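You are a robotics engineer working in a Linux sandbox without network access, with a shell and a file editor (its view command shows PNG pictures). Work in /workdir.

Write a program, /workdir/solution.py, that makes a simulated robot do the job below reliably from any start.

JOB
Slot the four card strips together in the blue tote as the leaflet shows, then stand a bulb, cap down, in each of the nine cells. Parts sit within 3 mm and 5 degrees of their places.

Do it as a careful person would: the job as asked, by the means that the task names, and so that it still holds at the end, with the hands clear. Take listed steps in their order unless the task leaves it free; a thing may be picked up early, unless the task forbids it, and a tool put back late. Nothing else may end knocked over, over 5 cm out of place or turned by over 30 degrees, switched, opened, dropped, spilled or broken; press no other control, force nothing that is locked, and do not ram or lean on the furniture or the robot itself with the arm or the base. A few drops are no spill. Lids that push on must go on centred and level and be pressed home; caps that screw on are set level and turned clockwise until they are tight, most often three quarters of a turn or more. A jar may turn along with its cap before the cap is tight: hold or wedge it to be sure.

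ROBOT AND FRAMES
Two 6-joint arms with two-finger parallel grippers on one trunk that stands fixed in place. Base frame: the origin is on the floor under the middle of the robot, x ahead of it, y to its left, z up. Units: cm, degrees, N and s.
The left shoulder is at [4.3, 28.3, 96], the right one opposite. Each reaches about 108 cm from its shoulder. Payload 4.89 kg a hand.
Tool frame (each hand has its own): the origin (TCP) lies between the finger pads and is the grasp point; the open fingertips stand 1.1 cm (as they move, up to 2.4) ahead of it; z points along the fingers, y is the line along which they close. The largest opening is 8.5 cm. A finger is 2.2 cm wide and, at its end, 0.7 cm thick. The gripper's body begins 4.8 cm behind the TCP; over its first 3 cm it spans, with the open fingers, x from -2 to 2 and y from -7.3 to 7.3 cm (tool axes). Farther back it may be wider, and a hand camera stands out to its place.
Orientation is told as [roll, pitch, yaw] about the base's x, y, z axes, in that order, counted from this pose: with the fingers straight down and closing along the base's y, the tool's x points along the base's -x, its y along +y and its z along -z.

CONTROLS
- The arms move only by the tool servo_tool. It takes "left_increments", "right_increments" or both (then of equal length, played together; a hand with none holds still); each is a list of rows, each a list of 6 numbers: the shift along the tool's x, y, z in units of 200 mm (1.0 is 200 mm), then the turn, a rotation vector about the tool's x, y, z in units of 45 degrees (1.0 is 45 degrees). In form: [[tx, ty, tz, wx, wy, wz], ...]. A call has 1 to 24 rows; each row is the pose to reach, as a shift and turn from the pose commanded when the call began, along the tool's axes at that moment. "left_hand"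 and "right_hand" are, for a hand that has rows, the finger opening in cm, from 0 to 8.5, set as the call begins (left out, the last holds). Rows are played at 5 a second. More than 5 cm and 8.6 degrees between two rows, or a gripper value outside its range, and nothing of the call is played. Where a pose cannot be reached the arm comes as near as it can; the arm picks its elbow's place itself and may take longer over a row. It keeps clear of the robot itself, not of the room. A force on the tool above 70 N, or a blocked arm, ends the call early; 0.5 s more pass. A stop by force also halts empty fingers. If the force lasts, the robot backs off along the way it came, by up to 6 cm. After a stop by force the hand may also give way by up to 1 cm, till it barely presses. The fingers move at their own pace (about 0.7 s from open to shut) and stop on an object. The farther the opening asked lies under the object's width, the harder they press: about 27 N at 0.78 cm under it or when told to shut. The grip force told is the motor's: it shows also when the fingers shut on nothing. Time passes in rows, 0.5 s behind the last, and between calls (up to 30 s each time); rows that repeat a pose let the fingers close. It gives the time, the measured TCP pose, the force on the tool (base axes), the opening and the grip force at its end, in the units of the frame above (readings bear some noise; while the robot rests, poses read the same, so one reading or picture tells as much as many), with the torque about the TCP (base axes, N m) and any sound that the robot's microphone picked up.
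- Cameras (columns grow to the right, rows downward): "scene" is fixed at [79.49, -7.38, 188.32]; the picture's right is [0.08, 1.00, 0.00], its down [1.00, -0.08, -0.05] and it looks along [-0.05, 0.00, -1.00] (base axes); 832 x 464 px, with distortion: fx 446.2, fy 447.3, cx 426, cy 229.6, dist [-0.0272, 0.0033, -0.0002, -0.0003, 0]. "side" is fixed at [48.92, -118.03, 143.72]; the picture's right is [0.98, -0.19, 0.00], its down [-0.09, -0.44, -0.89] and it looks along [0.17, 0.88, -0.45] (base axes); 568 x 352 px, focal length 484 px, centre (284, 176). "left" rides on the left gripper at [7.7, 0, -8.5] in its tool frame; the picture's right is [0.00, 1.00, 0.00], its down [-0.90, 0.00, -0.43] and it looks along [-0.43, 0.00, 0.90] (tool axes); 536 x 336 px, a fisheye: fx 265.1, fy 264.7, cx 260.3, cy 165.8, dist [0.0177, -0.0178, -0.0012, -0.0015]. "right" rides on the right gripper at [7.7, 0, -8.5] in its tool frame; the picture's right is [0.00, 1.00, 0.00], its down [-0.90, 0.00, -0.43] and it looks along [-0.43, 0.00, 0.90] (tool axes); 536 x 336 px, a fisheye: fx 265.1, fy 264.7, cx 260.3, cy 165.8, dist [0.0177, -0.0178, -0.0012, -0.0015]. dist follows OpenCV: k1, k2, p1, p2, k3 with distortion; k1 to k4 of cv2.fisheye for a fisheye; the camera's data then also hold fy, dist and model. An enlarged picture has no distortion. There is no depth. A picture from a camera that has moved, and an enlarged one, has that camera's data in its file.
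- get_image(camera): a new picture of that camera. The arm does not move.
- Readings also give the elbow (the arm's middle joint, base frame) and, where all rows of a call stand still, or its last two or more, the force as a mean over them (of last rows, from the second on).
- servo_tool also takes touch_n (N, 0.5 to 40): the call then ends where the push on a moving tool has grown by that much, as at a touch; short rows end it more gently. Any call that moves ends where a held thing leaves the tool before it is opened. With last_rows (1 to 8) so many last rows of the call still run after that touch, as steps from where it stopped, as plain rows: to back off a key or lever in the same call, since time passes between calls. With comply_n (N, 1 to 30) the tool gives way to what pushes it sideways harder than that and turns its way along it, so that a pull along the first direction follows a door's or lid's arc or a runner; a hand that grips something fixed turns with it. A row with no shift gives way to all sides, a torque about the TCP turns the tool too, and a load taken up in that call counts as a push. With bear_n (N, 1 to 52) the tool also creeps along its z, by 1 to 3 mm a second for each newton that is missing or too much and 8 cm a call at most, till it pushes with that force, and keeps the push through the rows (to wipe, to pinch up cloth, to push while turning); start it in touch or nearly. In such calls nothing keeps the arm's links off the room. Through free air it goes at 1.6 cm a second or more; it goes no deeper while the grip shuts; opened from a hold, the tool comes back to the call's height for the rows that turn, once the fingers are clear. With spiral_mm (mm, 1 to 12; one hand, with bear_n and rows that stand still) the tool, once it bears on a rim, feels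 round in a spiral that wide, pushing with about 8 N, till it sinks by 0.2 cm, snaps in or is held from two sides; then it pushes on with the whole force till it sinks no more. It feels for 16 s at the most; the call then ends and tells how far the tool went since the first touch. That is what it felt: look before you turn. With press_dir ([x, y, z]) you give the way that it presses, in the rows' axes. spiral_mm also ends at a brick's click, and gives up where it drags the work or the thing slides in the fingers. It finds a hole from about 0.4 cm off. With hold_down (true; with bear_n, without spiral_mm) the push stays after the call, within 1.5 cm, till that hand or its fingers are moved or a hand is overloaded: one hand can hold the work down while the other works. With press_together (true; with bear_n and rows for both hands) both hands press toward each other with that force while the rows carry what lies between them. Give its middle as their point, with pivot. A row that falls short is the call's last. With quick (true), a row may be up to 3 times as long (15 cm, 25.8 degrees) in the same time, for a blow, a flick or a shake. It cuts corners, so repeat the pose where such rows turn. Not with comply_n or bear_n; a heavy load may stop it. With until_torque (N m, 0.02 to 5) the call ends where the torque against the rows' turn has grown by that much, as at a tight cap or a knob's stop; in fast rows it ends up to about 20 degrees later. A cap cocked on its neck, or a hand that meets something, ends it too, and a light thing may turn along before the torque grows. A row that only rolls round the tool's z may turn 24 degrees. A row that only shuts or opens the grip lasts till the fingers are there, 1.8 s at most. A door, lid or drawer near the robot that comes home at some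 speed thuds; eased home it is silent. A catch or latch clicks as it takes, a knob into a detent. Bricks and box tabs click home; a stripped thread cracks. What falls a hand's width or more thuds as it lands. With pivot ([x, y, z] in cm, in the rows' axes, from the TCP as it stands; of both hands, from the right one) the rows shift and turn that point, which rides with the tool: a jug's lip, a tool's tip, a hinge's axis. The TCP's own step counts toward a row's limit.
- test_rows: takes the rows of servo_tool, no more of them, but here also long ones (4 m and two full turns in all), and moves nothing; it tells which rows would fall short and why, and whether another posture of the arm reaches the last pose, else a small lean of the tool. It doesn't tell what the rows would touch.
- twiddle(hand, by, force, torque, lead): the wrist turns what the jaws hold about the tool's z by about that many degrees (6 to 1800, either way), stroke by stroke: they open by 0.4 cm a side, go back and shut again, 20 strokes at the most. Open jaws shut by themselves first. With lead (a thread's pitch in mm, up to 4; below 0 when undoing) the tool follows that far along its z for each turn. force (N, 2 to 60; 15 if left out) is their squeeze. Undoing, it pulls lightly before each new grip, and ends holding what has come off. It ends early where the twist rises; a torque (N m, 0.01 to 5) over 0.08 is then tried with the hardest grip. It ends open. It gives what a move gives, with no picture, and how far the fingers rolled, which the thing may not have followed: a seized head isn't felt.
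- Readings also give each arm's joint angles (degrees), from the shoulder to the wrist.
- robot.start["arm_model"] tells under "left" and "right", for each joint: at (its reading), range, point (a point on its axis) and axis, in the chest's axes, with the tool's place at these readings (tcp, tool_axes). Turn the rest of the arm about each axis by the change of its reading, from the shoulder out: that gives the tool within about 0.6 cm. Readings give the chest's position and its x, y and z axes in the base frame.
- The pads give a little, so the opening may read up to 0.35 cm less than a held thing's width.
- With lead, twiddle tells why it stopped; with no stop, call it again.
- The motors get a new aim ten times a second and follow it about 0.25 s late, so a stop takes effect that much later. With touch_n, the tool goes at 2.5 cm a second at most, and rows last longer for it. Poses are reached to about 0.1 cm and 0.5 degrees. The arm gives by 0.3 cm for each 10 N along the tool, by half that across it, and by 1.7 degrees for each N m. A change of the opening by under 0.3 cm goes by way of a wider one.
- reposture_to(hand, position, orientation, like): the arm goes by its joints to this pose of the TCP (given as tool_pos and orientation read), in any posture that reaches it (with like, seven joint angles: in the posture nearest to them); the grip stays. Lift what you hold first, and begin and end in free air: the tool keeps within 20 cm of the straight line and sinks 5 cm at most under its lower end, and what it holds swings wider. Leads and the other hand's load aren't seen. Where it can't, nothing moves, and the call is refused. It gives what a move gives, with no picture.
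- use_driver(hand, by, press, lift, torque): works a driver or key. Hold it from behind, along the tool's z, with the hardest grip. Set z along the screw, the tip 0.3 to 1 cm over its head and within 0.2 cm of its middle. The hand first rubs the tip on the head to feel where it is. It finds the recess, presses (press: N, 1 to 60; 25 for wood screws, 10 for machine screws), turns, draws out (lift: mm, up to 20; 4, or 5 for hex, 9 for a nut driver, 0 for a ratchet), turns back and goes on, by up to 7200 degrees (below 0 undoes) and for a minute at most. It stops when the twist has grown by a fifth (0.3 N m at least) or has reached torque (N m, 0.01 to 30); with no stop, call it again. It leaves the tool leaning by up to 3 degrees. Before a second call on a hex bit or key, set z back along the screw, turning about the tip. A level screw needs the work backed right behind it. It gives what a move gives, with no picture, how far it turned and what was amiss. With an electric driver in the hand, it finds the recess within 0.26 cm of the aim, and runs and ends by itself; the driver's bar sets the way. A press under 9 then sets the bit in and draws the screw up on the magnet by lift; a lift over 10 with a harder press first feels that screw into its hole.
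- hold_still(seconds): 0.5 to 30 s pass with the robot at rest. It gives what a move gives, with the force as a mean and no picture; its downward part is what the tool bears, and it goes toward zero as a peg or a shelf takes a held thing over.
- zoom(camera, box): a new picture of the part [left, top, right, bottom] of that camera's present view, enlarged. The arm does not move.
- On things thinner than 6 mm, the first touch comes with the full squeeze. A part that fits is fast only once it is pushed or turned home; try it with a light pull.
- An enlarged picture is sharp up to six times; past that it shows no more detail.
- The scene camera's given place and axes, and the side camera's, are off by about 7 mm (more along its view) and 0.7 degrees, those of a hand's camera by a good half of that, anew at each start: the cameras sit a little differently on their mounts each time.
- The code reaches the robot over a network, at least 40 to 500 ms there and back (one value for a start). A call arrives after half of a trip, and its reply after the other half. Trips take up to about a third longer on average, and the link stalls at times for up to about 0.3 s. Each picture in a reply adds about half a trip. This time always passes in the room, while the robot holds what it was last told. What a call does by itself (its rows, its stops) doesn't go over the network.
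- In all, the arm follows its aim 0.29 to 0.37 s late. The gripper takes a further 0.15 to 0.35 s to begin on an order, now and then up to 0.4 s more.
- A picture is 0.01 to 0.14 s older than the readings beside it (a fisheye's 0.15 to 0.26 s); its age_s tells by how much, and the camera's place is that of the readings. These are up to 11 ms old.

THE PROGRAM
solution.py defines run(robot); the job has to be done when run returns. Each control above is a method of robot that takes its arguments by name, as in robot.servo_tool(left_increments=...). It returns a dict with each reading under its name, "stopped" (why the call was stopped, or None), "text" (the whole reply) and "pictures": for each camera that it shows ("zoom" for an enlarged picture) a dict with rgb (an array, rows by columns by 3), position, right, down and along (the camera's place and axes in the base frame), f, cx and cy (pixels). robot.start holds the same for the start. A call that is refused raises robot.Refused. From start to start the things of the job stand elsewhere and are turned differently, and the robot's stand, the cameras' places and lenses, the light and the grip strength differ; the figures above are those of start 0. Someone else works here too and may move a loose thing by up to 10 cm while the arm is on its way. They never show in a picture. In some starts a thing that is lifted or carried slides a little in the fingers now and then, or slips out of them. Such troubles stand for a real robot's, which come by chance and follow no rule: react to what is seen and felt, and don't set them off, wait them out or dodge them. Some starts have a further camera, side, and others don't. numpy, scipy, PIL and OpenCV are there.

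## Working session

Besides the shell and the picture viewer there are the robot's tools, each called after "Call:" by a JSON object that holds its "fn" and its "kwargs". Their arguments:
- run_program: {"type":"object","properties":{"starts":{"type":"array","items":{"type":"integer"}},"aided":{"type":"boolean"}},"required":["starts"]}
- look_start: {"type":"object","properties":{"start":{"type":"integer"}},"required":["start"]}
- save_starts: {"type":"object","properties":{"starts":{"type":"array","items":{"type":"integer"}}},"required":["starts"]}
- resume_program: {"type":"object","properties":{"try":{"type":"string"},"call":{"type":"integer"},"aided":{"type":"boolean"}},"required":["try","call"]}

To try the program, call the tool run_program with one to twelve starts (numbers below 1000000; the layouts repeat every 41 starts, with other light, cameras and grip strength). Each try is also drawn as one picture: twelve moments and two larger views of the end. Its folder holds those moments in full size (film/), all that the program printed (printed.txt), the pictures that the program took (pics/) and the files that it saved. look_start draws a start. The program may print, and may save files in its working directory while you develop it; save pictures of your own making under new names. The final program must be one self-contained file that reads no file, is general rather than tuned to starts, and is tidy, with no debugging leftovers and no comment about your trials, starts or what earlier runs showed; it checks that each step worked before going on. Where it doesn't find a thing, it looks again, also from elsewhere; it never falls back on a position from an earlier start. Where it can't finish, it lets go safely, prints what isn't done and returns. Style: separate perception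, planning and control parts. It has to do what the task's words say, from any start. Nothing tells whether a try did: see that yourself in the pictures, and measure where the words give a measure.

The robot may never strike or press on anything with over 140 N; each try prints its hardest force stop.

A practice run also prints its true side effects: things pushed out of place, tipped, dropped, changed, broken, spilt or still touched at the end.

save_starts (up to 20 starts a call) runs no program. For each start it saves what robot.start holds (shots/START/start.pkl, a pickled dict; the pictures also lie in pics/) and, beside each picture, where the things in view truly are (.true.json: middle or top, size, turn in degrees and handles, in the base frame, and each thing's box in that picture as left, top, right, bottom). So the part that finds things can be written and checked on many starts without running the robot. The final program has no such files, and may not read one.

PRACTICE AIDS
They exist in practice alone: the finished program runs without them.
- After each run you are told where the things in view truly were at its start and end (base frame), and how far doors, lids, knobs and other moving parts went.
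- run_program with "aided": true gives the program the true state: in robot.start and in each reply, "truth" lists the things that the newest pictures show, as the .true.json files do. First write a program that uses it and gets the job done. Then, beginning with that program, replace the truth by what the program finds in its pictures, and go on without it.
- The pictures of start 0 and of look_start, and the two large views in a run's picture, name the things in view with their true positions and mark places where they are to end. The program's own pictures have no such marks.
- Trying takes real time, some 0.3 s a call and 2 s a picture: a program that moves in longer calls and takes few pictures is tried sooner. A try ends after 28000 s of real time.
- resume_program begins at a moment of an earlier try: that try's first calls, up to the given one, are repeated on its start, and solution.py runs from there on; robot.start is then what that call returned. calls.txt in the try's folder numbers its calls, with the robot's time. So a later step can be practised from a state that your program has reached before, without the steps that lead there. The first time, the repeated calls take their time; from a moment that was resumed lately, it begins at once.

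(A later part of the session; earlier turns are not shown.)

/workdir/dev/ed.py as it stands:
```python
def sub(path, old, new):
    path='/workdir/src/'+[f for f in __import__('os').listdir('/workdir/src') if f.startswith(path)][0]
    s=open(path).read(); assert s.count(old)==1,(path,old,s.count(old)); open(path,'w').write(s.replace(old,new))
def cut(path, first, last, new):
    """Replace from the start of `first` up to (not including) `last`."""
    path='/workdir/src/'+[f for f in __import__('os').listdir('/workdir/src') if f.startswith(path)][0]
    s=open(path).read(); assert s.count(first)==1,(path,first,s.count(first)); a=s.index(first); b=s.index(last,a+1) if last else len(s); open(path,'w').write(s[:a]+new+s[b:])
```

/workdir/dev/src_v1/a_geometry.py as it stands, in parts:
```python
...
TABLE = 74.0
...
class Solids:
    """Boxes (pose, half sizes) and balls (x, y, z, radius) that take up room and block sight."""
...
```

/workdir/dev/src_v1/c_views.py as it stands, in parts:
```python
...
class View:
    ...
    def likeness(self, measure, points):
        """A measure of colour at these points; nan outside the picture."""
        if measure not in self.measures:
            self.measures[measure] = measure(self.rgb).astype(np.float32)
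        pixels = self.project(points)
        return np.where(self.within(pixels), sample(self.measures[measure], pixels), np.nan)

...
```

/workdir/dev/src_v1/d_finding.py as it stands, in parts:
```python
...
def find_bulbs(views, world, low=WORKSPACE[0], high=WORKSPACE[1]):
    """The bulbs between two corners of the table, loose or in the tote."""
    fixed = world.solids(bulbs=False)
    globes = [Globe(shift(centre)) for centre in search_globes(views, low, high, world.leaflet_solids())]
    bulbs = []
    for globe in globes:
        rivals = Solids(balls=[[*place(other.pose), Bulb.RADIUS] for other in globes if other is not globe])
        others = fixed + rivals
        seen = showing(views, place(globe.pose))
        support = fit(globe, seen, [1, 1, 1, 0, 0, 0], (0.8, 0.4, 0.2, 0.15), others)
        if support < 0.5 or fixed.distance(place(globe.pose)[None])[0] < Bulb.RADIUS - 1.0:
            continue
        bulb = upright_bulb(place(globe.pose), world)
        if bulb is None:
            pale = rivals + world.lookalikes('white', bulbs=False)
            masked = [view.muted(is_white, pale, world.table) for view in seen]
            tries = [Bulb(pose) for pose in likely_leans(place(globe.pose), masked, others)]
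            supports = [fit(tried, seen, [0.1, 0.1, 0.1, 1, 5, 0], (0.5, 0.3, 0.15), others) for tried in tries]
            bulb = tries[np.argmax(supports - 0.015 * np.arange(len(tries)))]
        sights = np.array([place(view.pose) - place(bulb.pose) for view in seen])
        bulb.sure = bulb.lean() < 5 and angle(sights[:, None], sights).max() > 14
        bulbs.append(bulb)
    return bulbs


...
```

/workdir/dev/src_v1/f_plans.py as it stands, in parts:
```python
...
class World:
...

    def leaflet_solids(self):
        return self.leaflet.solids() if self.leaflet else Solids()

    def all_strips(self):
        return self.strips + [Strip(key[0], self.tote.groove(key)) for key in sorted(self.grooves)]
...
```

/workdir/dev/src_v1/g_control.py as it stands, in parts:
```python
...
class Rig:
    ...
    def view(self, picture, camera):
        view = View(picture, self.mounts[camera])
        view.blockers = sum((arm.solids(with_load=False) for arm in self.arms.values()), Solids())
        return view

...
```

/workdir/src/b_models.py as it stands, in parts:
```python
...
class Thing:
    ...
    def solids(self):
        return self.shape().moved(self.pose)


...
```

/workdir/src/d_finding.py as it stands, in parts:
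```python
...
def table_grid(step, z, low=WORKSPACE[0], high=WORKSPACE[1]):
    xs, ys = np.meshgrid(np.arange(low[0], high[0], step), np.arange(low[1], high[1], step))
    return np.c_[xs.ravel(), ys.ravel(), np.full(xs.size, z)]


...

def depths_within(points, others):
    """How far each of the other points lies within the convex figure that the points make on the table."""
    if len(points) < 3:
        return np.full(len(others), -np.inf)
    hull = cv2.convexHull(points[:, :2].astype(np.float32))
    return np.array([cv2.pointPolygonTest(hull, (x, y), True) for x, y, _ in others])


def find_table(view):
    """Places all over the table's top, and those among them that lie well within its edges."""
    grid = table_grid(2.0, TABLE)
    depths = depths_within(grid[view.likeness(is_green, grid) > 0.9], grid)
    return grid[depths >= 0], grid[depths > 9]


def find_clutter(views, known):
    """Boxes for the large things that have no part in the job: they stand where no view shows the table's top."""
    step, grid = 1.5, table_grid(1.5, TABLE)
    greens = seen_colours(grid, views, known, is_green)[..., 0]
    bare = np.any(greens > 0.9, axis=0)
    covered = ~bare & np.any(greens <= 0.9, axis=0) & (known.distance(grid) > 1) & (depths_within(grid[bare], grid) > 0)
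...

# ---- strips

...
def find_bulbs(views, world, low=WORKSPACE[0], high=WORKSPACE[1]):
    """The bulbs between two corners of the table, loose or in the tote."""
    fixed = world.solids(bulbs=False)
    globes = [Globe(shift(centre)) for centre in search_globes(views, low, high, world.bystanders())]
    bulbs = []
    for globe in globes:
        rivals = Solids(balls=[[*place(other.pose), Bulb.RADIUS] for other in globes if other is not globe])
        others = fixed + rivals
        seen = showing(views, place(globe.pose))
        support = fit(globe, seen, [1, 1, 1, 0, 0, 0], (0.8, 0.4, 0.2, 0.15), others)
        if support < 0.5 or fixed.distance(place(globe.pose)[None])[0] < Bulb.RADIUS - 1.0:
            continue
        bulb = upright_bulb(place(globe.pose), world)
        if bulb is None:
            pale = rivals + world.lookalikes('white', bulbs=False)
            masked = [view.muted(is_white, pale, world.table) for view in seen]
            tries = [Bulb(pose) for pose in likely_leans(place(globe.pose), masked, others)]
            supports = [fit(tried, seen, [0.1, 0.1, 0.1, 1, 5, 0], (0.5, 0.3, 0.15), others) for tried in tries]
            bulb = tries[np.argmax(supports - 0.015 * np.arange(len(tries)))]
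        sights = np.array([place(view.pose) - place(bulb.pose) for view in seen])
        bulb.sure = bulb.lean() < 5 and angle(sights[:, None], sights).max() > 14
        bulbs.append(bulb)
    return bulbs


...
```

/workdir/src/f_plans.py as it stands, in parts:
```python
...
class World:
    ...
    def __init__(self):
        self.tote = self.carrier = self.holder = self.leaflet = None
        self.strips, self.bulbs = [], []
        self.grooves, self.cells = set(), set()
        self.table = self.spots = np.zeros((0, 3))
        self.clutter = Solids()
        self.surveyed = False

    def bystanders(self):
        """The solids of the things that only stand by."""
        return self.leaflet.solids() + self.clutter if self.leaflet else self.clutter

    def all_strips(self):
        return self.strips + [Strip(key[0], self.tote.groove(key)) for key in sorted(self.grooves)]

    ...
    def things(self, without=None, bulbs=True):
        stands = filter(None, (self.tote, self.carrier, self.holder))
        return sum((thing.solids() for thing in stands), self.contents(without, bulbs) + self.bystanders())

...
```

```bash
cd /workdir; cat src/e_reach.py; cat dev/t_clutter.py; cat dev/t_by.py; cat dev/ed.py
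```

```text
# ======================================================================================
# Planning: where the arms reach, and the room that they need
# ======================================================================================

SIDE = {'left': 1, 'right': -1}
UPPER_ARM, FOREARM, ARM_OFFSET, WRIST_OFFSET, TOOL_LENGTH = 42.5, 39.2, 13.4, 10.0, 24.2
JOINT_LIMITS = np.array([[-150, -80, 8, -30, 20, -170], [55, 100, 158, 240, 160, 170]])
DOWN = np.diag([-1.0, 1.0, -1.0, 1.0])
CAMERA = frame(np.c_[Y, unit([-0.9, 0, -0.43]), unit([-0.43, 0, 0.9])], [7.7, 0, -8.5])
WIDE_OPEN = 8.5


def opposite(hand):
    return HANDS[1 - HANDS.index(hand)]


def shoulder(hand):
    return np.array([6.0, 42.0 * SIDE[hand], 96.0])


def bearings(radians):
    """The level direction at each bearing, and the one to the left of it."""
    out = np.stack([np.cos(radians), np.sin(radians), 0 * radians], -1)
    return out, np.cross(Z, out)


def joints(hand, poses):
    """The six joint angles for poses of the tool, and how much farther the arm could stretch."""
    side, x, z = SIDE[hand], poses[..., :3, 0], poses[..., :3, 2]
    wrist = place(poses) - TOOL_LENGTH * z - shoulder(hand)
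    aside = np.arcsin(np.clip(ARM_OFFSET / np.hypot(wrist[..., 0], wrist[..., 1]), -1, 1))
    bearing = np.arctan2(wrist[..., 1], wrist[..., 0]) + side * aside
    out, left = bearings(bearing)
    link = unit(np.cross(z, left))
    end = wrist - WRIST_OFFSET * link
    ahead, above = np.sum(end * out, -1), end[..., 2]
    length = np.hypot(ahead, above)
    elbow = np.arccos(np.clip((length ** 2 - UPPER_ARM ** 2 - FOREARM ** 2) / (2 * UPPER_ARM * FOREARM), -1, 1))
    lift = np.arctan2(ahead, above) - np.arctan2(FOREARM * np.sin(elbow), UPPER_ARM + FOREARM * np.cos(elbow))
    nod = lift + elbow - np.arctan2(-link[..., 2], np.sum(link * out, -1))
    swing = np.pi / 2 + side * np.arcsin(np.clip(np.sum(z * left, -1), -1, 1))
    roll = side * np.arctan2(np.sum(np.cross(z, link) * x, -1), -np.sum(link * x, -1))
    angles = np.degrees(np.stack([-side * bearing, lift, elbow, nod, swing, roll], -1))
    return angles, UPPER_ARM + FOREARM - length


def linkage(hand, angles):
    """The tool's pose at these joint angles, and balls that cover the arm."""
    side = SIDE[hand]
    base, lift, bend, nod, swing, roll = np.moveaxis(np.radians(angles)[..., None], -2, 0)
    out, left = bearings(-side * base[..., 0])
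    inward = -side * left
    elbow = shoulder(hand) + UPPER_ARM * (np.sin(lift) * out + np.cos(lift) * Z)
    end = elbow + FOREARM * (np.sin(lift + bend) * out + np.cos(lift + bend) * Z)
    link = np.cos(lift + bend - nod) * out - np.sin(lift + bend - nod) * Z
    corner = end + ARM_OFFSET * inward
    wrist = corner + WRIST_OFFSET * link
    z = np.sin(swing) * np.cross(left, link) + np.cos(swing) * inward
    x = np.sin(side * roll) * np.cross(z, link) - np.cos(roll) * link
    limbs = [(shoulder(hand) + 14 * inward, elbow + 14 * inward, 6.5, 5), (elbow, elbow + 7 * inward, 7.0, 2),
             (elbow, end, 4.8, 8), (end - 2 * inward, corner, 4.6, 4), (corner - 2 * link, wrist, 4.6, 3),
             (wrist - 2 * z, wrist + 4 * z, 4.6, 2)]
    balls = [np.concatenate([a + share * (b - a), 0 * roll + radius], -1)
             for a, b, radius, count in limbs for share in np.linspace(0, 1, count)]
    return frame(np.stack([x, np.cross(z, x), z], -1), wrist + TOOL_LENGTH * z), np.stack(balls, -2)


def reachable(hand, poses, spare=0.4):
    angles, slack = joints(hand, poses)
    return (slack > spare) & np.all((angles > JOINT_LIMITS[0]) & (angles < JOINT_LIMITS[1]), axis=-1)


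def fingertip(opening):
    """How far the fingertips stand ahead of the TCP."""
    return np.sqrt(5.7 ** 2 - (opening / 2 - 0.52) ** 2) - 3.25


def finger_balls(opening):
    """Balls in the tool's frame that cover the two fingers."""
    tip, pad = fingertip(opening), opening / 2
    finger = [(x, pad + 0.35, tip - 0.35, 0.35) for x in (-0.75, 0, 0.75)]
    for x in (-1, 1):
        finger += [(0.45 * x, pad + 0.65, tip - back, 0.65) for back in (1.3, 2.2, 3.1)]
        finger += [(0.75 * x, pad + 0.95, tip - back, 0.35) for back in (1.0, 1.7)]
    return np.vstack([finger, np.multiply(finger, [1, -1, 1, 1])])


def hand_balls(opening):
    """Balls in the tool's frame that cover the gripper and its camera."""
    tip, pad = fingertip(opening), opening / 2
    links = [(0, 5.3, tip - 9, 1.9), (0, 2, -7, 2.3)]
    for x in (-1, 1):
        links += [(x, pad + 1.2, tip - 4.4, 0.95), (x, pad + 2.7, tip - 4.9, 0.95),
                  (0.8 * x, pad / 2 + 4.2, tip - 6.8, 1.3)]
    body = [(0, 0, -11, 4.0), (0, 0, -15, 4.0), (0, 0, -19, 4.2), (-4.4, 0, -10.2, 2.6),
            (8.2, 0, -9.8, 2.4), (5.2, 0, -12, 2.2)]
    return np.vstack([finger_balls(opening), links, np.multiply(links, [1, -1, 1, 1]), body])


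def rider_balls(opening, load=None):
    """Balls in the tool's frame that cover the hand and its load."""
    cargo = [Solids(balls=load.balls()).moved(load.pose).balls] if load else []
    return np.vstack([hand_balls(opening)] + cargo)


def body_balls(hand, poses, riders):
    """The balls of the arm, and of what rides with the tool, for a pose or a stack of poses."""
    centres = apply(poses, riders[:, :3])
    radii = np.broadcast_to(riders[:, 3:], centres.shape[:-1] + (1,))
    return np.concatenate([linkage(hand, joints(hand, poses)[0])[1], np.concatenate([centres, radii], -1)], -2)


def least_gap(hand, poses, riders, solids):
    """The least gap between the solids and an arm with its riders.

    The arm's links count as thicker than they are, since a small turn of the tool swings them far."""
    balls = body_balls(hand, poses, riders)
    balls[..., :-len(riders), 3] += 2.5
    return (solids.distance(balls[..., :3], balls[..., 3] + 4.0) - balls[..., 3]).min(-1)


def room(hand, poses, riders, solids):
    """The least gap in each of the poses; -9 where the arm does not reach."""
    gaps = np.full(poses.shape[:-2], -9.0)
    good = reachable(hand, poses)
    if good.any():
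        gaps[good] = least_gap(hand, poses[good], riders, solids)
    return gaps


def effort(hand, start, poses):
    """Roughly how many seconds it takes to get from one pose to each of the others."""
    change = np.abs(joints(hand, poses)[0] - joints(hand, start)[0])
    return np.maximum(change.max(-1) / 40, gap(start, poses) / 20)


def straight(a, b):
    step = untwist(inverse(a) @ b)
    return between(a, b, int(max(np.linalg.norm(step[:3]) / 0.8, np.linalg.norm(step[3:]) / 1.6)) + 1)


def swept(hand, a, b, direct):
    """The way from a to b with the joints turning evenly, or with the TCP kept on a direct line."""
    first, last = joints(hand, a)[0], joints(hand, b)[0]
    steps = int(max(np.abs(last - first).sum() / 2, gap(a, b) / 0.8)) + 1
    shares = np.arange(1, steps + 1)[:, None] / steps
    path = linkage(hand, first + shares * (last - first))[0]
    return frame(path[:, :3, :3], place(a) + shares * (place(b) - place(a))) if direct else path


def backed(poses, distance):
    return poses @ shift(-distance * Z)


def drawn_back(hand, pose, distance):
    """The pose drawn back along the fingers by a distance, or as far as the arm reaches."""
    poses = backed(pose, np.linspace(0, distance, 17)[:, None])
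    return poses[np.argmin([*reachable(hand, poses[1:]), False])]


def lifted(poses, distance):
    return shift(distance * Z) @ poses


def raised(hand, pose, height):
    """The pose lifted to a height, and drawn toward the shoulder as far as the reach demands."""
    if place(pose)[2] >= height:
        return pose
    inward = unit((shoulder(hand) - place(pose)) * [1, 1, 0])
    poses = shift(np.outer(np.arange(0, 12, 0.5), inward) + (height - place(pose)[2]) * Z) @ pose
    return poses[np.argmax(reachable(hand, poses, 0.8))]


def plan_arch(hand, start, goal, riders, solids, margin=2.2):
    """The lowest clear way between two poses, or None. A long way passes above a standing bulb's height."""
    ends = np.stack([start, goal])
    end_room = least_gap(hand, ends, riders, solids)
    lowest = min(place(start)[2], place(goal)[2])
    for height in [lowest] + [h for h in (86, 88, 90, 91.5, 93, 95, 98, 102, 107, 114, 122) if h > lowest + 0.5]:
        a, b = raised(hand, start, height), raised(hand, goal, height)
        bottom = (apply(np.stack([a, b]), riders[:, :3])[..., 2] - riders[:, 3]).min()
        if bottom < TABLE + 10.3 and np.linalg.norm(place(a - b)[:2]) > 6:
            continue
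        for direct in (True, False):
            path = np.concatenate([straight(start, a), swept(hand, a, b, direct), straight(b, goal)])
            away = np.stack([gap(path, end) + angle(path[:, :3, 0], end[:3, 0]) / 6 for end in ends], -1)
            needed = np.minimum(margin, (end_room - 0.15 + 0.2 * np.maximum(away - 4, 0)).min(-1))
            jumps = np.abs(np.diff(joints(hand, path)[0], axis=0)).max()
            checked = (np.arange(len(path)) % 2 == 0) & (away[:, 0] > 1)
            if jumps < 30 and np.all(room(hand, path[checked], riders, solids) >= needed[checked]):
                return path
    return None


def plan_route(hand, start, goal, riders, solids):
    """A clear way between two poses, if need be a tighter one or one with a detour; or None."""
    for margin in (2.2, 1.0, 0.2):
        path = plan_arch(hand, start, goal, riders, solids, margin)
        if path is not None:
            return path
    vias = np.array([via for end in (start, goal) for via in (backed(end, 10), *shift(12 * circle(6)) @ end)])
    for via in vias[room(hand, vias, riders, solids) > 2.2]:
        first = plan_arch(hand, start, via, riders, solids, 1.0)
        second = None if first is None else plan_arch(hand, via, goal, riders, solids, 1.0)
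        if second is not None:
            return np.concatenate([first, second])
    return None


def tool_turns(leans, yaws=12):
    """Poses of a tool that points down or leans to some side, at each turn about its own axis."""
    axes = circle(12)
    tilts = np.concatenate([turn(axes, np.full(12, lean))[:12 if lean else 1] for lean in leans])
    return (tilts[:, None] @ turn(Z, np.arange(yaws) * 360 / yaws) @ DOWN).reshape(-1, 4, 4)


def viewpoints(target, distances, leans=(0, 15, 30, 45)):
    """Poses of the tool whose camera has the target a little above the middle of its picture."""
    sights = apply(CAMERA, np.outer(distances, unit([0, -0.12, 1])))
    return (shift(target) @ tool_turns(leans)[:, None] @ shift(-sights)).reshape(-1, 4, 4)


def parked(hand):
    """A pose beside the table that leaves the table in sight and within the other arm's reach."""
    return standing(36, 60 * SIDE[hand], 0, 104) @ DOWN


from lib import *
from multiprocessing import Pool
def one(run):
    S=states(run); out=[]; ims=[]
    for a,b in zip(S,S[1:]+[None]):
        if b is None or a['surveyed'] or not b['surveyed']: continue
        V,w=views_in(run,a['i']+1,b['i']); sc=[v for v in V if v.cam=='scene']
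        if not sc or any(x[2] for x in b['arms'].values()): continue
        w.leaflet=find_again(Leaflet,None,sc[-1:]); t0=time.time()
        c=find_clutter(V,w.things()); dt=time.time()-t0
        P=np.array([[*(place(at)-h)[:2],*(place(at)+h)[:2]] for at,h in c.boxes]).reshape(-1,4)
        near=P[P[:,0]<104]
        out.append(f"{b['i']}:{len(V)}v {len(P)}b "+(f"{P[:,:2].min(0).round()}..{P[:,2:].max(0).round()}" if len(P) else '')+(f' NEAR {near[:,:2].min(0).round()}..{near[:,2:].max(0).round()}' if len(near) else ''))
        if len(near) or not ims: ims.append(lines(draw(sc[-1],[],1,crop=False),sc[-1],[l for x in c.boxes for l in box_lines(*x)],1))
    print(run[4:],' | '.join(out),flush=True); return ims
if __name__=='__main__':
    runs=[os.path.basename(r) for p in sys.argv[1:] for r in sorted(glob.glob(f'/workdir/runs/{p}*'),key=lambda r:int(r.split('start')[-1])) if os.path.exists(r+'/cases.pkl')]
    with Pool(2) as p: ims=sum(p.map(one,runs,1),[])
    mont(ims,'/workdir/view/m.png',6,330)
"""Scene calibration, carrier and leaflet on the first survey of tries; the tote in the last scene picture."""
from lib import *
from multiprocessing import Pool
def one(run):
    names=sorted(os.path.basename(f)[:-4] for f in glob.glob(f'/workdir/runs/{run}/pics/*.png') if not os.path.basename(f).startswith('000'))
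    M={c:np.zeros(6) for c in ('left','right','scene')}
    P=lambda n: pic_view(run,n,M[n[4:]])
    s=int(run.split('start')[1]); scene=P(names[0]); t0=time.time(); tote=find_tote([scene]); ok=calibrate(tote,[P(n) for n in names[1:7]],scene,M)
    t=named(truth(s%41)+truth(s%41+41 if s%41<19 else s%41),'carrier'); t=t[0]['centre'] if t else [0,0,0]
    c=find_again(Carrier,None,[scene]); l=find_again(Leaflet,None,[scene]); dt=time.time()-t0
    f=lambda t: '%.2f'%fit(t,[scene],flat(0,0),(.3,))
    last=P([n for n in names if 'scene' in n][-1]); full=find_tote([last])
    c2=find_again(Carrier,c,[last]); l2=find_again(Leaflet,l,[last])
    print(s,ok,M['scene'].round(1),'car',(place(c.pose)-t)[:2].round(1),f(c),'leaf',f(l),'| end: full tote',full and (place(full.pose-tote.pose)[:2].round(1),round((heading(full.pose)-heading(tote.pose)+90)%180-90)),'%.1f %.1f'%(gap(c2.pose,c.pose),gap(l2.pose,l.pose)),'%.1fs'%dt,flush=True)
if __name__=='__main__':
    runs=[os.path.basename(r) for p in sys.argv[1:] for r in sorted(glob.glob(f'/workdir/runs/{p}*'),key=lambda r:int(r.split('start')[-1]))]
    with Pool(2) as p: p.map(one,runs,1)
def sub(path, old, new):
    path='/workdir/src/'+[f for f in __import__('os').listdir('/workdir/src') if f.startswith(path)][0]
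    s=open(path).read(); assert s.count(old)==1,(path,old,s.count(old)); open(path,'w').write(s.replace(old,new))
def cut(path, first, last, new):
    """Replace from the start of `first` up to (not including) `last`."""
    path='/workdir/src/'+[f for f in __import__('os').listdir('/workdir/src') if f.startswith(path)][0]
    s=open(path).read(); assert s.count(first)==1,(path,first,s.count(first)); a=s.index(first); b=s.index(last,a+1) if last else len(s); open(path,'w').write(s[:a]+new+s[b:])
```

```bash
cd /workdir; cat src/c_views.py; cat dev/lib.py; cat dev/trace.py; cat dev/rec.py
```

```text
# ======================================================================================
# Perception: pictures, and fitting outlines to them
# ======================================================================================

BLOOM = 0.3  # pixels by which blur makes a bright thing look larger


def sample(image, pixels):
    flat = pixels.reshape(-1, 2).astype(np.float32)
    rows = np.pad(flat, ((0, -len(flat) % 1024), (0, 0))).reshape(-1, 1024, 2)
    found = cv2.remap(image, rows, None, cv2.INTER_LINEAR, borderMode=cv2.BORDER_REPLICATE)
    return found.reshape((-1,) + image.shape[2:])[:len(flat)].reshape(pixels.shape[:-1] + image.shape[2:])


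class View:
    """A picture with its camera. `mount` is the camera's correction, shared by all its pictures."""

    def __init__(self, picture, mount):
        self.rgb = cv2.GaussianBlur(np.asarray(picture['rgb'], np.float32) / 255, (0, 0), 0.6)
        table = self.rgb[::4, ::4, 1][is_green(self.rgb[::4, ::4]) > 0.9]
        if len(table) > 100:
            self.rgb *= 0.62 / np.median(table)
        self.measures = {}
        self.size = np.array(self.rgb.shape[1::-1])
        u, _, vt = np.linalg.svd(np.c_[picture['right'], picture['down'], picture['along']])
        self.given = frame(u @ vt, picture['position'])
        self.mount = mount
        self.focal = np.array([picture['f'], picture.get('fy') or picture['f']])
        self.centre = np.array([picture['cx'], picture['cy']]) - 0.5
        self.distortion = picture.get('dist')
        self.fisheye = picture.get('model') == 'fisheye'
        self.blockers = Solids()

    @property
    def pose(self):
        return self.given @ twist(self.mount)

    def project(self, points):
        pose = self.pose
        x, y, z = np.moveaxis((np.asarray(points, float) - place(pose)) @ pose[:3, :3], -1, 0)
        k = self.distortion
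        if self.fisheye:
            radius = np.maximum(np.hypot(x, y), 1e-9)
            theta = np.arctan2(radius, z)
            t = np.minimum(theta, 1.4) ** 2
            scale = theta * (1 + t * (k[0] + t * (k[1] + t * (k[2] + t * k[3])))) / radius
            u, v = x * scale, y * scale
        else:
            u, v = x / np.maximum(z, 1e-3), y / np.maximum(z, 1e-3)
            if k is not None:
                t = np.minimum(u * u + v * v, 4)
                scale = 1 + t * (k[0] + t * (k[1] + t * k[4]))
                u, v = (u * scale + 2 * k[2] * u * v + k[3] * (t + 2 * u * u),
                        v * scale + k[2] * (t + 2 * v * v) + 2 * k[3] * u * v)
        return np.stack([u, v], -1) * self.focal + self.centre

    def within(self, pixels):
        inside = np.all((pixels > 2) & (pixels < self.size - 3), axis=-1)
        if self.fisheye:
            inside &= np.linalg.norm(pixels - self.centre, axis=-1) < 1.03 * self.focal[0]
        return inside

    def shows(self, points):
        """Which points fall within the picture."""
        return self.within(self.project(points))

    def colours(self, points):
        return sample(self.rgb, self.project(points))

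    def likeness(self, measure, points):
        """A measure of colour at these points; nan outside the picture."""
        if measure not in self.measures:
            self.measures[measure] = measure(self.rgb).astype(np.float32)
        pixels = self.project(points)
        return np.where(self.within(pixels), sample(self.measures[measure], pixels), np.nan)

    def silhouette(self, points):
        """The convex figure that these points make in the picture."""
        mask = np.zeros(self.rgb.shape[:2], np.uint8)
        points = points[angle(points - place(self.pose), self.pose[:3, 2]) < 75]
        if len(points):
            cv2.fillConvexPoly(mask, cv2.convexHull(self.project(points).round().astype(np.int32)), 1)
        return mask

    def muted(self, measure, solids, table):
        """This view with a measure weakened beyond the table, and where the solids or the arms are."""
        solids, mask = solids + self.blockers, 1 - self.silhouette(table)
        lattice = np.array(list(itertools.product(np.linspace(-1, 1, 5), repeat=3)))
        for at, half in solids.boxes:
            mask |= self.silhouette(apply(at, lattice * half))
        for centre, radius in zip(solids.balls[:, :3], solids.balls[:, 3]):
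            if (centre - place(self.pose)) @ self.pose[:3, 2] > 2 * radius:
                pixel = self.project(centre).round().astype(int).tolist()
                cv2.circle(mask, pixel, int(radius / self.pixel(centre)), 1, -1)
        other = copy.copy(self)
        other.measures = {measure: (measure(self.rgb) * (1 - 0.7 * mask)).astype(np.float32)}
        return other

    def pixel(self, points):
        """The size of a pixel at these points."""
        return np.linalg.norm(points - place(self.pose), axis=-1) / self.focal[0]


def visible_outline(thing, view, blockers, coarse):
    eye = place(view.pose)
    rows = thing.outline(apply(inverse(thing.pose), [eye])[0], coarse)
    points, normals = apply(thing.pose, rows[:, :3]), rows[:, 3:6] @ thing.pose[:3, :3].T
    seen = view.shows(points) & ~(view.blockers + blockers).hide(points, eye)
    return points[seen], normals[seen], rows[seen, 6:]


def find_edges(view, points, normals, colours, reach, any_step):
    """How far along each normal the colour falls off most steeply (nan where it does not).

    With `any_step`, a change of colour the other way counts too, though less."""
    pixel = view.pixel(points)
    step = np.maximum(reach / 12, 0.3 * pixel)
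    ticks, rows = np.arange(-17, 18), np.arange(len(points))
    seen = view.colours(points[:, None] + (step[:, None] * ticks)[..., None] * normals[:, None])
    departure = np.linalg.norm(seen - seen[:, :3].mean(1, keepdims=True), axis=2)
    profile = np.where(colours.any(1)[:, None], np.einsum('ijk,ik->ij', seen, colours), -departure)
    fall, change = (-5 * ndimage.gaussian_filter1d(values, 1.6, axis=1, order=1, mode='nearest')
                    for values in (profile, seen))
    weight = np.exp(-0.5 * (ticks / 10) ** 2)
    if any_step:
        weight = weight * np.where(fall > 0, 1.0, 0.6)
        fall = np.linalg.norm(change - 0.6 * change.mean(2, keepdims=True), axis=2)
    peaks = (fall >= np.roll(fall, 1, 1)) & (fall >= np.roll(fall, -1, 1)) & (np.abs(ticks) < 14)
    best = np.argmax(fall * peaks * weight, axis=1).clip(1, len(ticks) - 2)
    before, top, after = (fall[rows, best + k] for k in (-1, 0, 1))
    finer = np.clip(0.5 * (before - after) / np.minimum(before - 2 * top + after, -1e-6), -1, 1)
    bloom = BLOOM * pixel * np.clip(change[rows, best].mean(1) / np.maximum(top, 1e-6) * 2, -1, 1)
    return np.where((top > 0.025) & (top >= before) & (top >= after), (ticks[best] + finer) * step - bloom, np.nan)


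def fit(thing, views, spread, reaches, blockers=None, mounts=(), mount_spread=None):
    """Move a thing so that its outline meets the edges in the views.

    `spread` tells how far the pose may be off, along and about the thing's own axes; `reaches` tells
    how far edges are sought in each round. The camera corrections in `mounts` are refined as well.
    Returns the share of the visible outline that lies on an edge in the end."""
    blockers = blockers or Solids()
    origin, start = thing.pose, [mount.copy() for mount in mounts]
    prior = 1 / np.maximum(np.concatenate([spread] + [mount_spread] * len(mounts)), 1e-4) ** 2

    def slopes(pose, points, normals):
        lever = np.cross(points - place(pose), normals) @ pose[:3, :3]
        return np.c_[normals @ pose[:3, :3], np.radians(lever)]

    support = 0.0
    for reach in reaches:
        rows, offsets, pixels = [], [], []
        for view in views:
            points, normals, colours = visible_outline(thing, view, blockers, reach > 0.45)
            if len(points):
                rows.append(np.hstack([slopes(thing.pose, points, normals)] + [
                    -slopes(view.pose, points, normals) * (view.mount is mount) for mount in mounts]))
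                offsets.append(find_edges(view, points, normals, colours, reach, thing.SHADED and reach <= 0.15))
                pixels.append(view.pixel(points))
        if not rows:
            return 0.0
        rows, offsets, pixels = np.vstack(rows), np.concatenate(offsets), np.concatenate(pixels)
        found = ~np.isnan(offsets)
        if found.sum() < 8:
            return 0.0
        rows, offsets, pixels = rows[found], offsets[found], pixels[found]
        noise = np.maximum(0.7 * pixels + 0.01, reach / 6)
        gone = np.concatenate([untwist(inverse(origin) @ thing.pose)] + [m - s for m, s in zip(mounts, start)])
        step = np.zeros(len(gone))
        for slack in (4, 3, 2, 1.5, 1, 1):
            weights = 1 / (1 + ((offsets - rows @ step) / (slack * noise)) ** 2) ** 2 / (2 * noise) ** 2
            step = np.linalg.solve(rows.T * weights @ rows + np.diag(prior), rows.T * weights @ offsets - prior * gone)
        thing.pose = thing.pose @ twist(step[:6])
        for k, mount in enumerate(mounts):
            mount += step[6 * k + 6:6 * k + 12]
        support = np.sum(np.abs(offsets - rows @ step) < pixels + 0.04) / len(found)
    return support


"""Load the source parts into one namespace, plus helpers for looking at data."""
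import glob,pickle,json,sys,time
for _f in sorted(glob.glob('/workdir/src/*.py')): exec(compile(open(_f).read(),_f,'exec'))
sys.path.insert(0,'/workdir/dev'); sys.path.insert(0,'/workdir')
from mont import mont
np.set_printoptions(precision=2,suppress=True,linewidth=170)
def start(s): return pickle.load(open(f'/workdir/shots/{s}/start.pkl','rb'))
def truth(s):
    out=[]
    for f in glob.glob(f'/workdir/shots/{s}/pics/*.true.json'):
        for t in json.load(open(f))['things']:
            if not any(o['name']==t['name'] and o['centre']==t['centre'] for o in out): out.append(t)
    return out
def draw(view,things,k=2,blockers=None,crop=True,coarse=False,pad=25):
    im=cv2.resize((view.rgb[...,::-1]*255).clip(0,255).astype(np.uint8),None,fx=k,fy=k,interpolation=cv2.INTER_CUBIC); U=[]
    for t in things:
        if not hasattr(t,'outline'): continue
        p,n,c=visible_outline(t,view,blockers or Solids(),coarse)
        for u in (view.project(p)+.5)*k-.5: cv2.circle(im,tuple((u*8).round().astype(int)),8,(0,0,255),-1,cv2.LINE_AA,3); U.append(u)
    if crop and U:
        a=np.maximum(np.min(U,0)-pad*k,0).astype(int); b=(np.max(U,0)+pad*k).astype(int); im=im[a[1]:b[1],a[0]:b[0]].copy()
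    return im
def draw_balls(im,view,balls,k=1,col=(0,0,255)):
    for b in balls:
        u=(view.project(b[:3])+.5)*k-.5; r=b[3]/view.pixel(b[:3])*k
        if np.abs(u).max()<5000 and r<2000: cv2.circle(im,tuple(u.round().astype(int)),int(r),col,1,cv2.LINE_AA)
    return im
def bgr(view,k=1): return cv2.resize((view.rgb[...,::-1]*255).clip(0,255).astype(np.uint8),None,fx=k,fy=k,interpolation=cv2.INTER_CUBIC)
import os
def named(T,n): return [t for t in T if n in t['name']]
def calls(run): return pickle.load(open(f'/workdir/runs/{run}/calls.pkl','rb'))
def arms_of(reply):
    class R: start=reply
    return {h:Arm(R,h) for h in HANDS}
def views_of(run):
    """All pictures of a recorded run: (tag, camera, view, truth, call index), and the mounts."""
    log=calls(run); mounts={c:np.zeros(6) for c in log[0][2]['pictures']}; out=[]; last=log[0][2]
    for i,(n,k,r,tag) in enumerate(log):
        if 'left_tool_pos' in r: last=r
        if n in ('get_image','zoom'):
            c=k['camera']; v=View(r['pictures'][c if n=='get_image' else 'zoom'],mounts[c]); A=arms_of(last)
            v.blockers=A['left'].solids()+A['right'].solids(); v.tag,v.cam,v.truth,v.i,v.arms,v.zoomed=tag,c,r.get('truth'),i,A,n=='zoom'; out.append(v)
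    return out,mounts
RUNS=[f'008_start{s}' for s in (0,2,3,7,10,11,12,14)]
def calibrated(run):
    V,M=views_of(run); sc=[v for v in V if v.tag=='scene']; tv=[v for v in V if v.tag=='tote']
    tote=find_tote(sc)
    fit(tote,tv,flat(3,3),(2.5,1.5,1,.5),mounts=[M['left'],M['right']],mount_spread=[.3]*6)
    sup=fit(tote,tv,flat(1,1),(.4,.25,.15,.1),mounts=[M['left'],M['right']],mount_spread=[.4]*6)
    sup2=fit(tote,[v for v in V if v.tag in('scene','scene_bulbs')],np.zeros(6),(3,2,1,.5,.3,.2),mounts=[M['scene']],mount_spread=[.7,.7,1.2,.7,.7,.7])
    return V,M,tote,sup,sup2
def show(ims,cols=2,w=700):
    ims=[np.rot90(i).copy() if i.shape[0]>1.6*i.shape[1] else i for i in ims]; mont(ims,'/workdir/view/m.png',cols,w)
def unplain(p):
    if p is None: return None
    return Strip(p[1],p[2].copy(),*p[3:]) if p[0]=='Strip' else globals()[p[0]](p[2].copy())
def cases(run,kind):
    log=calls(run); C,_=pickle.load(open(f'/workdir/runs/{run}/cases.pkl','rb')); out=[]
    for k,i,t,tool,vs,b in C:
        if k!=kind: continue
        V=[]; T=[]
        for j,cam,m,bx,bl in vs:
            r=log[j][2]; v=View(r['pictures'].get('zoom') or r['pictures'][cam],m); v.blockers=Solids(bx,bl); v.i,v.cam=j,cam; V.append(v); T+=r.get('truth') or []
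        out.append((i,unplain(t),tool,V,Solids(*b),T))
    return out
def states(run): return pickle.load(open(f'/workdir/runs/{run}/cases.pkl','rb'))[1]
def world_of(st):
    w=World()
    for k,p in st['things'].items(): setattr(w,k,unplain(p))
    w.strips=[unplain(p) for p in st['strips']]; w.bulbs=[unplain(p) for p in st['bulbs']]; w.grooves,w.cells,w.spots,w.surveyed=set(st['grooves']),set(st['cells']),st['spots'],st['surveyed']; return w
def views_in(run,a,b):
    """Views of calls a..b with the mounts of the next snapshot."""
    log=calls(run); S=states(run); st=next((s for s in S if s['i']>=b),S[-1]); out=[]; last=log[0][2]
    for i,(n,k,r,tag) in enumerate(log[:b+1]):
        if 'left_tool_pos' in r: last=r
        if n in ('get_image','zoom') and i>=a:
            c=k['camera']; v=View(r['pictures'][c if n=='get_image' else 'zoom'],st['mounts'].get(c,np.zeros(6))); A=arms_of(last)
            v.blockers=A['left'].solids()+A['right'].solids(); v.cam,v.truth,v.i=c,r.get('truth'),i; out.append(v)
    return out,world_of(st)
def table_from(spots):
    g=table_grid(2.0,TABLE); return g[np.linalg.norm(g[:,None,:2]-spots[:,:2],axis=2).min(1,initial=99)<10.1]
_world_of=world_of
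def world_of(st):
    w=_world_of(st); w.table=table_from(w.spots); return w
def pic_view(run,name,mount=None):
    j=json.load(open(f'/workdir/runs/{run}/pics/{name}.json')); j['rgb']=cv2.imread(f'/workdir/runs/{run}/pics/{name}.png')[...,::-1]
    return View(j,np.zeros(6) if mount is None else mount)
def lines(im,v,segs,k=2,col=(0,0,255)):
    for a,b in segs:
        P=np.linspace(a,b,40); u=(v.project(P)+.5)*k-.5
        for q,ok in zip(u,v.shows(P)):
            if ok: cv2.circle(im,tuple((q*8).round().astype(int)),8,col,-1,cv2.LINE_AA,3)
    return im
def box_lines(at,half):
    C=np.array(list(itertools.product((-1,1),repeat=3)))*half; W=apply(at,C)
    return [(W[i],W[j]) for i in range(8) for j in range(i) if np.sum(C[i]!=C[j])==1]


# ---- development tracing ----
import functools as _ft, sys as _sys
_LOG = []; _REC = [None]
def _now(): return _REC[0].now() if _REC[0] else (0, 0)
def _say(*a):
    _LOG.append('%3d %6.1f ' % _now() + ' '.join(str(x) for x in a))
def _true_of(thing):
    T = (_REC[0].truth if _REC[0] else None) or []
    if isinstance(thing, Strip): name, c = thing.colour + ' partition', place(thing.pose)
    elif isinstance(thing, Bulb): name, c = 'pearl', place(thing.pose) - 1.97 * thing.pose[:3, 2]
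    else: name, c = {'Tote': 'tote', 'Carrier': 'carrier', 'Holder': 'holder', 'Leaflet': 'xx'}[type(thing).__name__], place(thing.pose) + Z * {'Tote': 2.8, 'Carrier': 1.4}.get(type(thing).__name__, 1.3)
    T = [t for t in T if name in t['name']]
    if not T: return ''
    t = min(T, key=lambda t: np.linalg.norm(np.array(t['centre']) - c))
    return f"err {c - t['centre']} true yaw {t['yaw']} tilt {t.get('tilt')}"
def _show(thing):
    if thing is None: return 'None'
    return f"{getattr(thing, 'colour', type(thing).__name__)} {place(thing.pose)} yaw {heading(thing.pose):.1f} tilt {angle(thing.pose[:3, 2], Z):.1f} {_true_of(thing)}"
def _wrap(owner, name, before=None, after=None):
    f = owner[name] if isinstance(owner, dict) else getattr(owner, name)
    @_ft.wraps(f)
    def g(*a, **k):
        if before: before(*a, **k)
        t = _time.process_time()
        try: r = f(*a, **k)
        except Setback as e:
            if not getattr(e, 'said', 0): _say('SETBACK in', name, e); e.said = 1
            raise
        if after: after(r, *a, **k)
        if _time.process_time() - t > 4 and isinstance(owner, dict): _say('   slow', name, round(_time.process_time() - t, 1))
        return r
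    if isinstance(owner, dict): owner[name] = g
    else: setattr(owner, name, g)
def _world(r, self):
    w = self.world
    _say('SURVEY grooves', sorted(w.grooves), 'cells', len(w.cells), 'bulbs', len(w.bulbs), 'strips', len(w.strips))
    for t in [w.tote, w.carrier, w.holder] + w.strips + w.bulbs: _say('    ', _show(t), '' if getattr(t, 'sure', True) else 'unsure')
_G = globals()
_wrap(Scout, 'survey', after=_world)
_wrap(Scout, 'look_closer', after=lambda r, s, b: _say('closer', _show(b)))
_wrap(Handler, 'take', before=lambda s, t: _say('TAKE', t.hand, _show(t.thing), place(t.grasp), 'tool tilt %.0f lean %.0f open %.1f' % (angle(-(t.thing.pose @ t.grasp)[:3, 2], Z), angle(-t.grasp[:3, 2], Z), t.pinch.opening)))
_wrap(Handler, 'put_strip', after=lambda r, s, a: _say('PUT strip', sorted(s.world.grooves)))
_wrap(Handler, 'put_bulb', after=lambda r, s, a: _say('PUT bulb', len(s.world.cells)))
_wrap(Handler, 'check_load', after=lambda r, s, a, p, n: _say('  check', type(p.tray).__name__, p.key, 'off', untwist(inverse(r.poses[0]) @ a.carried().pose), 'tray moved', place(r.poses[-1] - p.poses[-1])))
_wrap(_G, 'refit_held', after=lambda r, t, *a: _say('  held %.2f' % r[1], untwist(inverse(t.pose) @ r[0].pose), _show(r[0])))
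_wrap(_G, 'still_there', after=lambda r, t, *a: _say('  there', r, _show(t)))
_wrap(Arm, 'follow', after=lambda r, s, path, step=4, rest=0, touch=None: _say('   follow', s.hand, 'touched' if r else 'free', 'left', place(path[-1] - s.pose), 'F', s.force) if touch else None)
_wrap(Job, 'step')
for _n in ('find_bulbs', 'plan_next_bulb', 'plan_strip_take', 'find_racked_strips', 'plan_strip_rescue', 'plan_route', 'plan_nudge'): _wrap(_G, _n)
_wrap(_G, 'find_stray_strip', after=lambda r, c, m, v, w: _say('  stray', c, m, [x.i for x in v], _show(r[0]) if r[1] > .55 else 'None', '%.2f' % r[1]))
_wrap(_G, 'plan_hand_over', after=lambda r, g, load, *a: _say('  hand over', g, r and (place(r[0]), 'tilts %.0f %.0f' % (angle(r[0][:3, 2], -Z), angle((r[0] @ load.pose @ r[1])[:3, 2], -Z)), place(r[1]))))
_wrap(Handler, 'nudge', before=lambda s, d: _say('NUDGE', d.hand, place(d.tool), d.way, d.bears, 'tilt %.0f' % angle(d.tool[:3, 2], -Z)))
_wrap(Handler, 'hand_over', after=lambda r, s, g: _say('HANDED'))
_wrap(Handler, 'set_down', before=lambda s, a: _say('SET DOWN'))
_wrap(Arm, 'seize', after=lambda r, s, t, p: _say('  seized', s.width))
_fit = fit
def fit(thing, views, *a, **k):
    p = thing.pose; r = _fit(thing, views, *a, **k); who = _sys._getframe(1).f_code.co_name
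    if who not in ("refit_held_bulb", "refit_held_strip", 'find_bulbs', 'refit_held', 'find_tote', 'calibrate', '<genexpr>', 'locate_stands', '<lambda>', '<listcomp>', 'settle_strip', 'find_holder'): _say('   fit', who, type(thing).__name__, '%.2f' % r, untwist(inverse(p) @ thing.pose))
    return r
_run = run
def run(robot):
    rec = _REC[0] = robot if isinstance(robot, Rec) else Rec(robot)
    try: _run(rec)
    except _Stop as e: _say('STOP', e); print('STOP', e)
    except Exception: _LOG.append(_tb.format_exc()); print(_tb.format_exc()[-600:])
    if rec is not robot:
        rec.save(); open('log.txt', 'w').write('\n'.join(_LOG) + '\n')
    print('calls %d t %.0f' % rec.now())
_CASES = []; _STATES = []
def _plain(t): return None if t is None else (type(t).__name__, getattr(t, 'colour', None), t.pose.copy(), getattr(t, 'stray', False))
def _views(vs): return [(v.i, v.cam, v.mount.copy(), v.blockers.boxes, v.blockers.balls) for v in vs]
def _tagview(r, s, picture, camera): r.i, r.cam = _now()[0], camera
_wrap(Rig, 'view', after=_tagview)
_wrap(_G, 'refit_held', before=lambda t, tool, vs, b: _CASES.append(('held', _now()[0], _plain(t), tool, _views(vs), (b.boxes, b.balls))))
_wrap(_G, 'still_there', before=lambda t, vs, b: _CASES.append(('there', _now()[0], _plain(t), None, _views(vs), (b.boxes, b.balls))))
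def _snap(job):
    w = job.world
    return dict(i=_now()[0], things={k: _plain(getattr(w, k)) for k in ('tote', 'carrier', 'holder', 'leaflet')}, strips=[_plain(t) for t in w.strips], bulbs=[_plain(t) for t in w.bulbs],
                grooves=set(w.grooves), cells=set(w.cells), spots=w.spots, surveyed=w.surveyed, mounts={k: m.copy() for k, m in job.rig.mounts.items()},
                arms={h: (a.aim, a.opening, _plain(a.load)) for h, a in job.rig.arms.items()})
class _Stop(Exception): pass
def _before_step(job):
    _STATES.append(_snap(job)); S = [l[11:] for l in _LOG if 'SETBACK' in l]
    if len(S) > 2 and len(set(S[-3:])) == 1 and not any('PUT' in l for l in _LOG[[k for k, l in enumerate(_LOG) if 'SETBACK' in l][-3]:]): raise _Stop('same setback three times')
_wrap(Job, 'step', before=_before_step)
_save = Rec.save
def _save_all(s): _save(s); _pk.dump((_CASES, _STATES), open('cases.pkl', 'wb'))
Rec.save = _save_all
_wrap(_G, 'is_home', before=lambda t, vs, b: _CASES.append(('home', _now()[0], _plain(t), None, _views(vs), (b.boxes, b.balls))))
_T0 = _time.time()
def _cap(job):
    if _time.time() - _T0 > 2700 and type(_REC[0].r).__name__ != 'Tape': raise _Stop('real time cap')
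_wrap(Job, 'step', before=_cap)


# ---- development recorder ----
import pickle as _pk, time as _time, traceback as _tb
class Rec:
    def __init__(s, robot):
        s.r = robot; s.start = robot.start; s.Refused = robot.Refused; s.log = [('start', {}, dict(robot.start), '')]; s.tag = ''; s.truth = robot.start.get('truth'); s.t = 0
    def __getattr__(s, name):
        def call(**k):
            r = getattr(s.r, name)(**k); s.log.append((name, k, dict(r), s.tag)); s.t = r.get('t', s.t)
            if r.get('truth'): s.truth = r['truth']
            return r
        return call
    def now(s): return len(s.log) - 1, s.t
    def save(s): _pk.dump(s.log, open('calls.pkl', 'wb'))
np.set_printoptions(precision=2, suppress=True, linewidth=160)
```

```bash
cd /workdir/dev; python3 - <<'E'
from ed import *
cut('d_','def depths_within','# ---- strips','''def find_table(view):
    """Places all over the table's top, and those among them that lie well within its edges."""
    grid = table_grid(2.0, TABLE)
    green = grid[view.likeness(is_green, grid) > 0.9]
    if len(green) < 3:
        return green, green
    hull = cv2.convexHull(green[:, :2].astype(np.float32))
    depths = np.array([cv2.pointPolygonTest(hull, (x, y), True) for x, y, _ in grid])
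    return grid[depths >= 0], grid[depths > 9]


''')
sub('f_',"        self.clutter = Solids()\n","")
cut('f_','    def bystanders','    def all_strips','''    def leaflet_solids(self):
        return self.leaflet.solids() if self.leaflet else Solids()

''')
sub('f_',"self.bystanders()","self.leaflet_solids()")
sub('d_',"world.bystanders()","world.leaflet_solids()")
E
grep -n "find_table" -A12 src_v1/d_finding.py | head -20; grep -n "leaflet" src_v1/h_survey.py; cat stand_moved.py; cat lg.sh; cat why.py; cat drop.py dropb.py
```

```text
102:def find_table(view):
103-    """Places all over the table's top, and those among them that lie well within its edges."""
104-    grid = table_grid(2.0, TABLE)
105-    green = grid[view.likeness(is_green, grid) > 0.9]
106-    if len(green) < 3:
107-        return green, green
108-    hull = cv2.convexHull(green[:, :2].astype(np.float32))
109-    depths = np.array([cv2.pointPolygonTest(hull, (x, y), True) for x, y, _ in grid])
110-    return grid[depths >= 0], grid[depths > 9]
111-
112-
113-# ---- strips
114-
31:        world.leaflet = world.leaflet or find_standing(Leaflet(None), [scene], range(-60, 61, 10))
67:        if world.leaflet:
68:            fit(world.leaflet, [scene], flat(2, 3), (3, 2, 1))
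"""First and last scene frames of tries: differences beyond the work area show a moved leaflet or bin."""
import sys,glob,cv2,numpy as np
runs=[r for p in sys.argv[1:] for r in sorted(glob.glob(f'/workdir/runs/{p}*'),key=lambda r:int(r.split('start')[-1]))]
ims=[]
for r in runs:
    f=sorted(glob.glob(r+'/film/*.png')); a,b=cv2.imread(f[0]),cv2.imread(f[-1])
    ga,gb=a[...,2],b[...,2]
    im=np.dstack([ga,ga,gb]); im=cv2.resize(im,(320,int(320*im.shape[0]/im.shape[1])),interpolation=cv2.INTER_AREA)
    cv2.putText(im,r.split('/')[-1],(3,12),0,0.4,(0,255,255),1); ims.append(im)
h=max(i.shape[0] for i in ims); ims=[np.pad(i,((0,h-i.shape[0]),(0,0),(0,0))) for i in ims]
while len(ims)%6: ims.append(np.zeros_like(ims[0]))
cv2.imwrite('/workdir/view/m.png',np.vstack([np.hstack(ims[i:i+6]) for i in range(0,len(ims),6)]))
#!/bin/bash
# short view of a run's log: lg.sh RUN [first line] [last line]
grep -E "TAKE|SETBACK|DROP|NUDGE|HANDED|PUT|STOP|SET DOWN|stray|seized|SURVEY|Error|hand over" /workdir/runs/$1/log.txt | sed -E 's/true yaw [-0-9.]+ //; s/ +/ /g; s/\[[0-9, ]+\] //' | cut -c1-${W:-165} | sed -n "${2:-1},${3:-200}p"
"""What moved around each setback, by the truth of an aided try."""
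from lib import *
import re
for run in sys.argv[1:]:
    L=calls(run); log=open(f'/workdir/runs/{run}/log.txt').read().split('\n')
    for k,l in enumerate(log):
        if 'SETBACK' not in l: continue
        i=int(l.split()[0]); take=[x for x in log[:k] if 'TAKE' in x][-1]; hand=take.split()[3]
        at=np.array([float(x) for x in re.search(r'\[(.*?)\]',take).group(1).split()]); name='pearl' if 'Bulb' in take else 'partition'
        print(run,l[:70],'|',' '.join(take.split()[2:9]), take[take.index('tool tilt'):])
        last=None
        for j in range(max(i-7,1),i+1):
            r=L[j][2]; T=named(r.get('truth') or [],name)
            if not T: continue
            t=min(T,key=lambda t:np.linalg.norm(t['centre']-at)); now=(t['centre'],t.get('tilt'))
            if now!=last or 'thud' in r.get('text','') or j==i-1: print('    ',j,L[j][0],r.get(hand+'_tool_pos'),r.get(hand+'_gripper_width'),now,'thud'*('thud' in r.get('text','')))
            last=now


# ---- development: drop strips on purpose, and stop when they are all home ----
_follow = Arm.follow; _DROPS = {'left': 4, 'rng': None, 'at': None}
def _dropping(s, path, step=4.0, rest=0, touch=None):
    d = _DROPS
    if d['rng'] is None: d['rng'] = np.random.default_rng(int(abs(s.robot.start['left_contact_force'][0] * 977 + s.robot.start['right_tool_pos'][0] * 1e4)))
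    if isinstance(s.load, Strip) and d['left'] and step == 3.0 and gap(s.aim, path[-1]) > 10 and s.pinch is FACES and d['at'] != len(_WORLD[0].grooves):
        d['left'] -= 1; d['at'] = len(_WORLD[0].grooves); k = int(d['rng'].uniform(0.02, 1) * (len(path) - 2)) + 1
        _follow(s, path[:k], step); _say('DROP at', k, 'of', len(path), place(s.carried().pose)); s.grip(1.2)
    return _follow(s, path, step, rest, touch)
Arm.follow = _dropping
_WORLD = [None]
def _strips_only(job):
    _WORLD[0] = job.world
    if len(job.world.grooves) == 4: raise _Stop('strips home')
_wrap(Job, 'step', before=_strips_only)
Scout.locate_bulbs = lambda self, scene, views: self.world.sort_bulbs(find_bulbs([scene] + views[-2:], self.world))


# ---- development: drop bulbs on purpose ----
_follow = Arm.follow; _DROPS = {'left': 3, 'rng': None, 'at': None}
def _dropping(s, path, step=4.0, rest=0, touch=None):
    d = _DROPS
    if d['rng'] is None: d['rng'] = np.random.default_rng(int(abs(s.robot.start['left_contact_force'][0] * 977 + s.robot.start['right_tool_pos'][0] * 1e4)))
    n = len(_WORLD[0].cells)
    if isinstance(s.load, Bulb) and d['left'] and step == 3.0 and gap(s.aim, path[-1]) > 10 and n >= 7 - 2 * d['left'] and d['at'] != n:
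        d['left'] -= 1; d['at'] = n; k = int(d['rng'].uniform(0.05, 1) * (len(path) - 2)) + 1
        _follow(s, path[:k], step); _say('DROP at', k, 'of', len(path), place(s.carried().pose)); s.grip(5.6)
    return _follow(s, path, step, rest, touch)
Arm.follow = _dropping
_WORLD = [None]
def _note(job): _WORLD[0] = job.world
_wrap(Job, 'step', before=_note)
```

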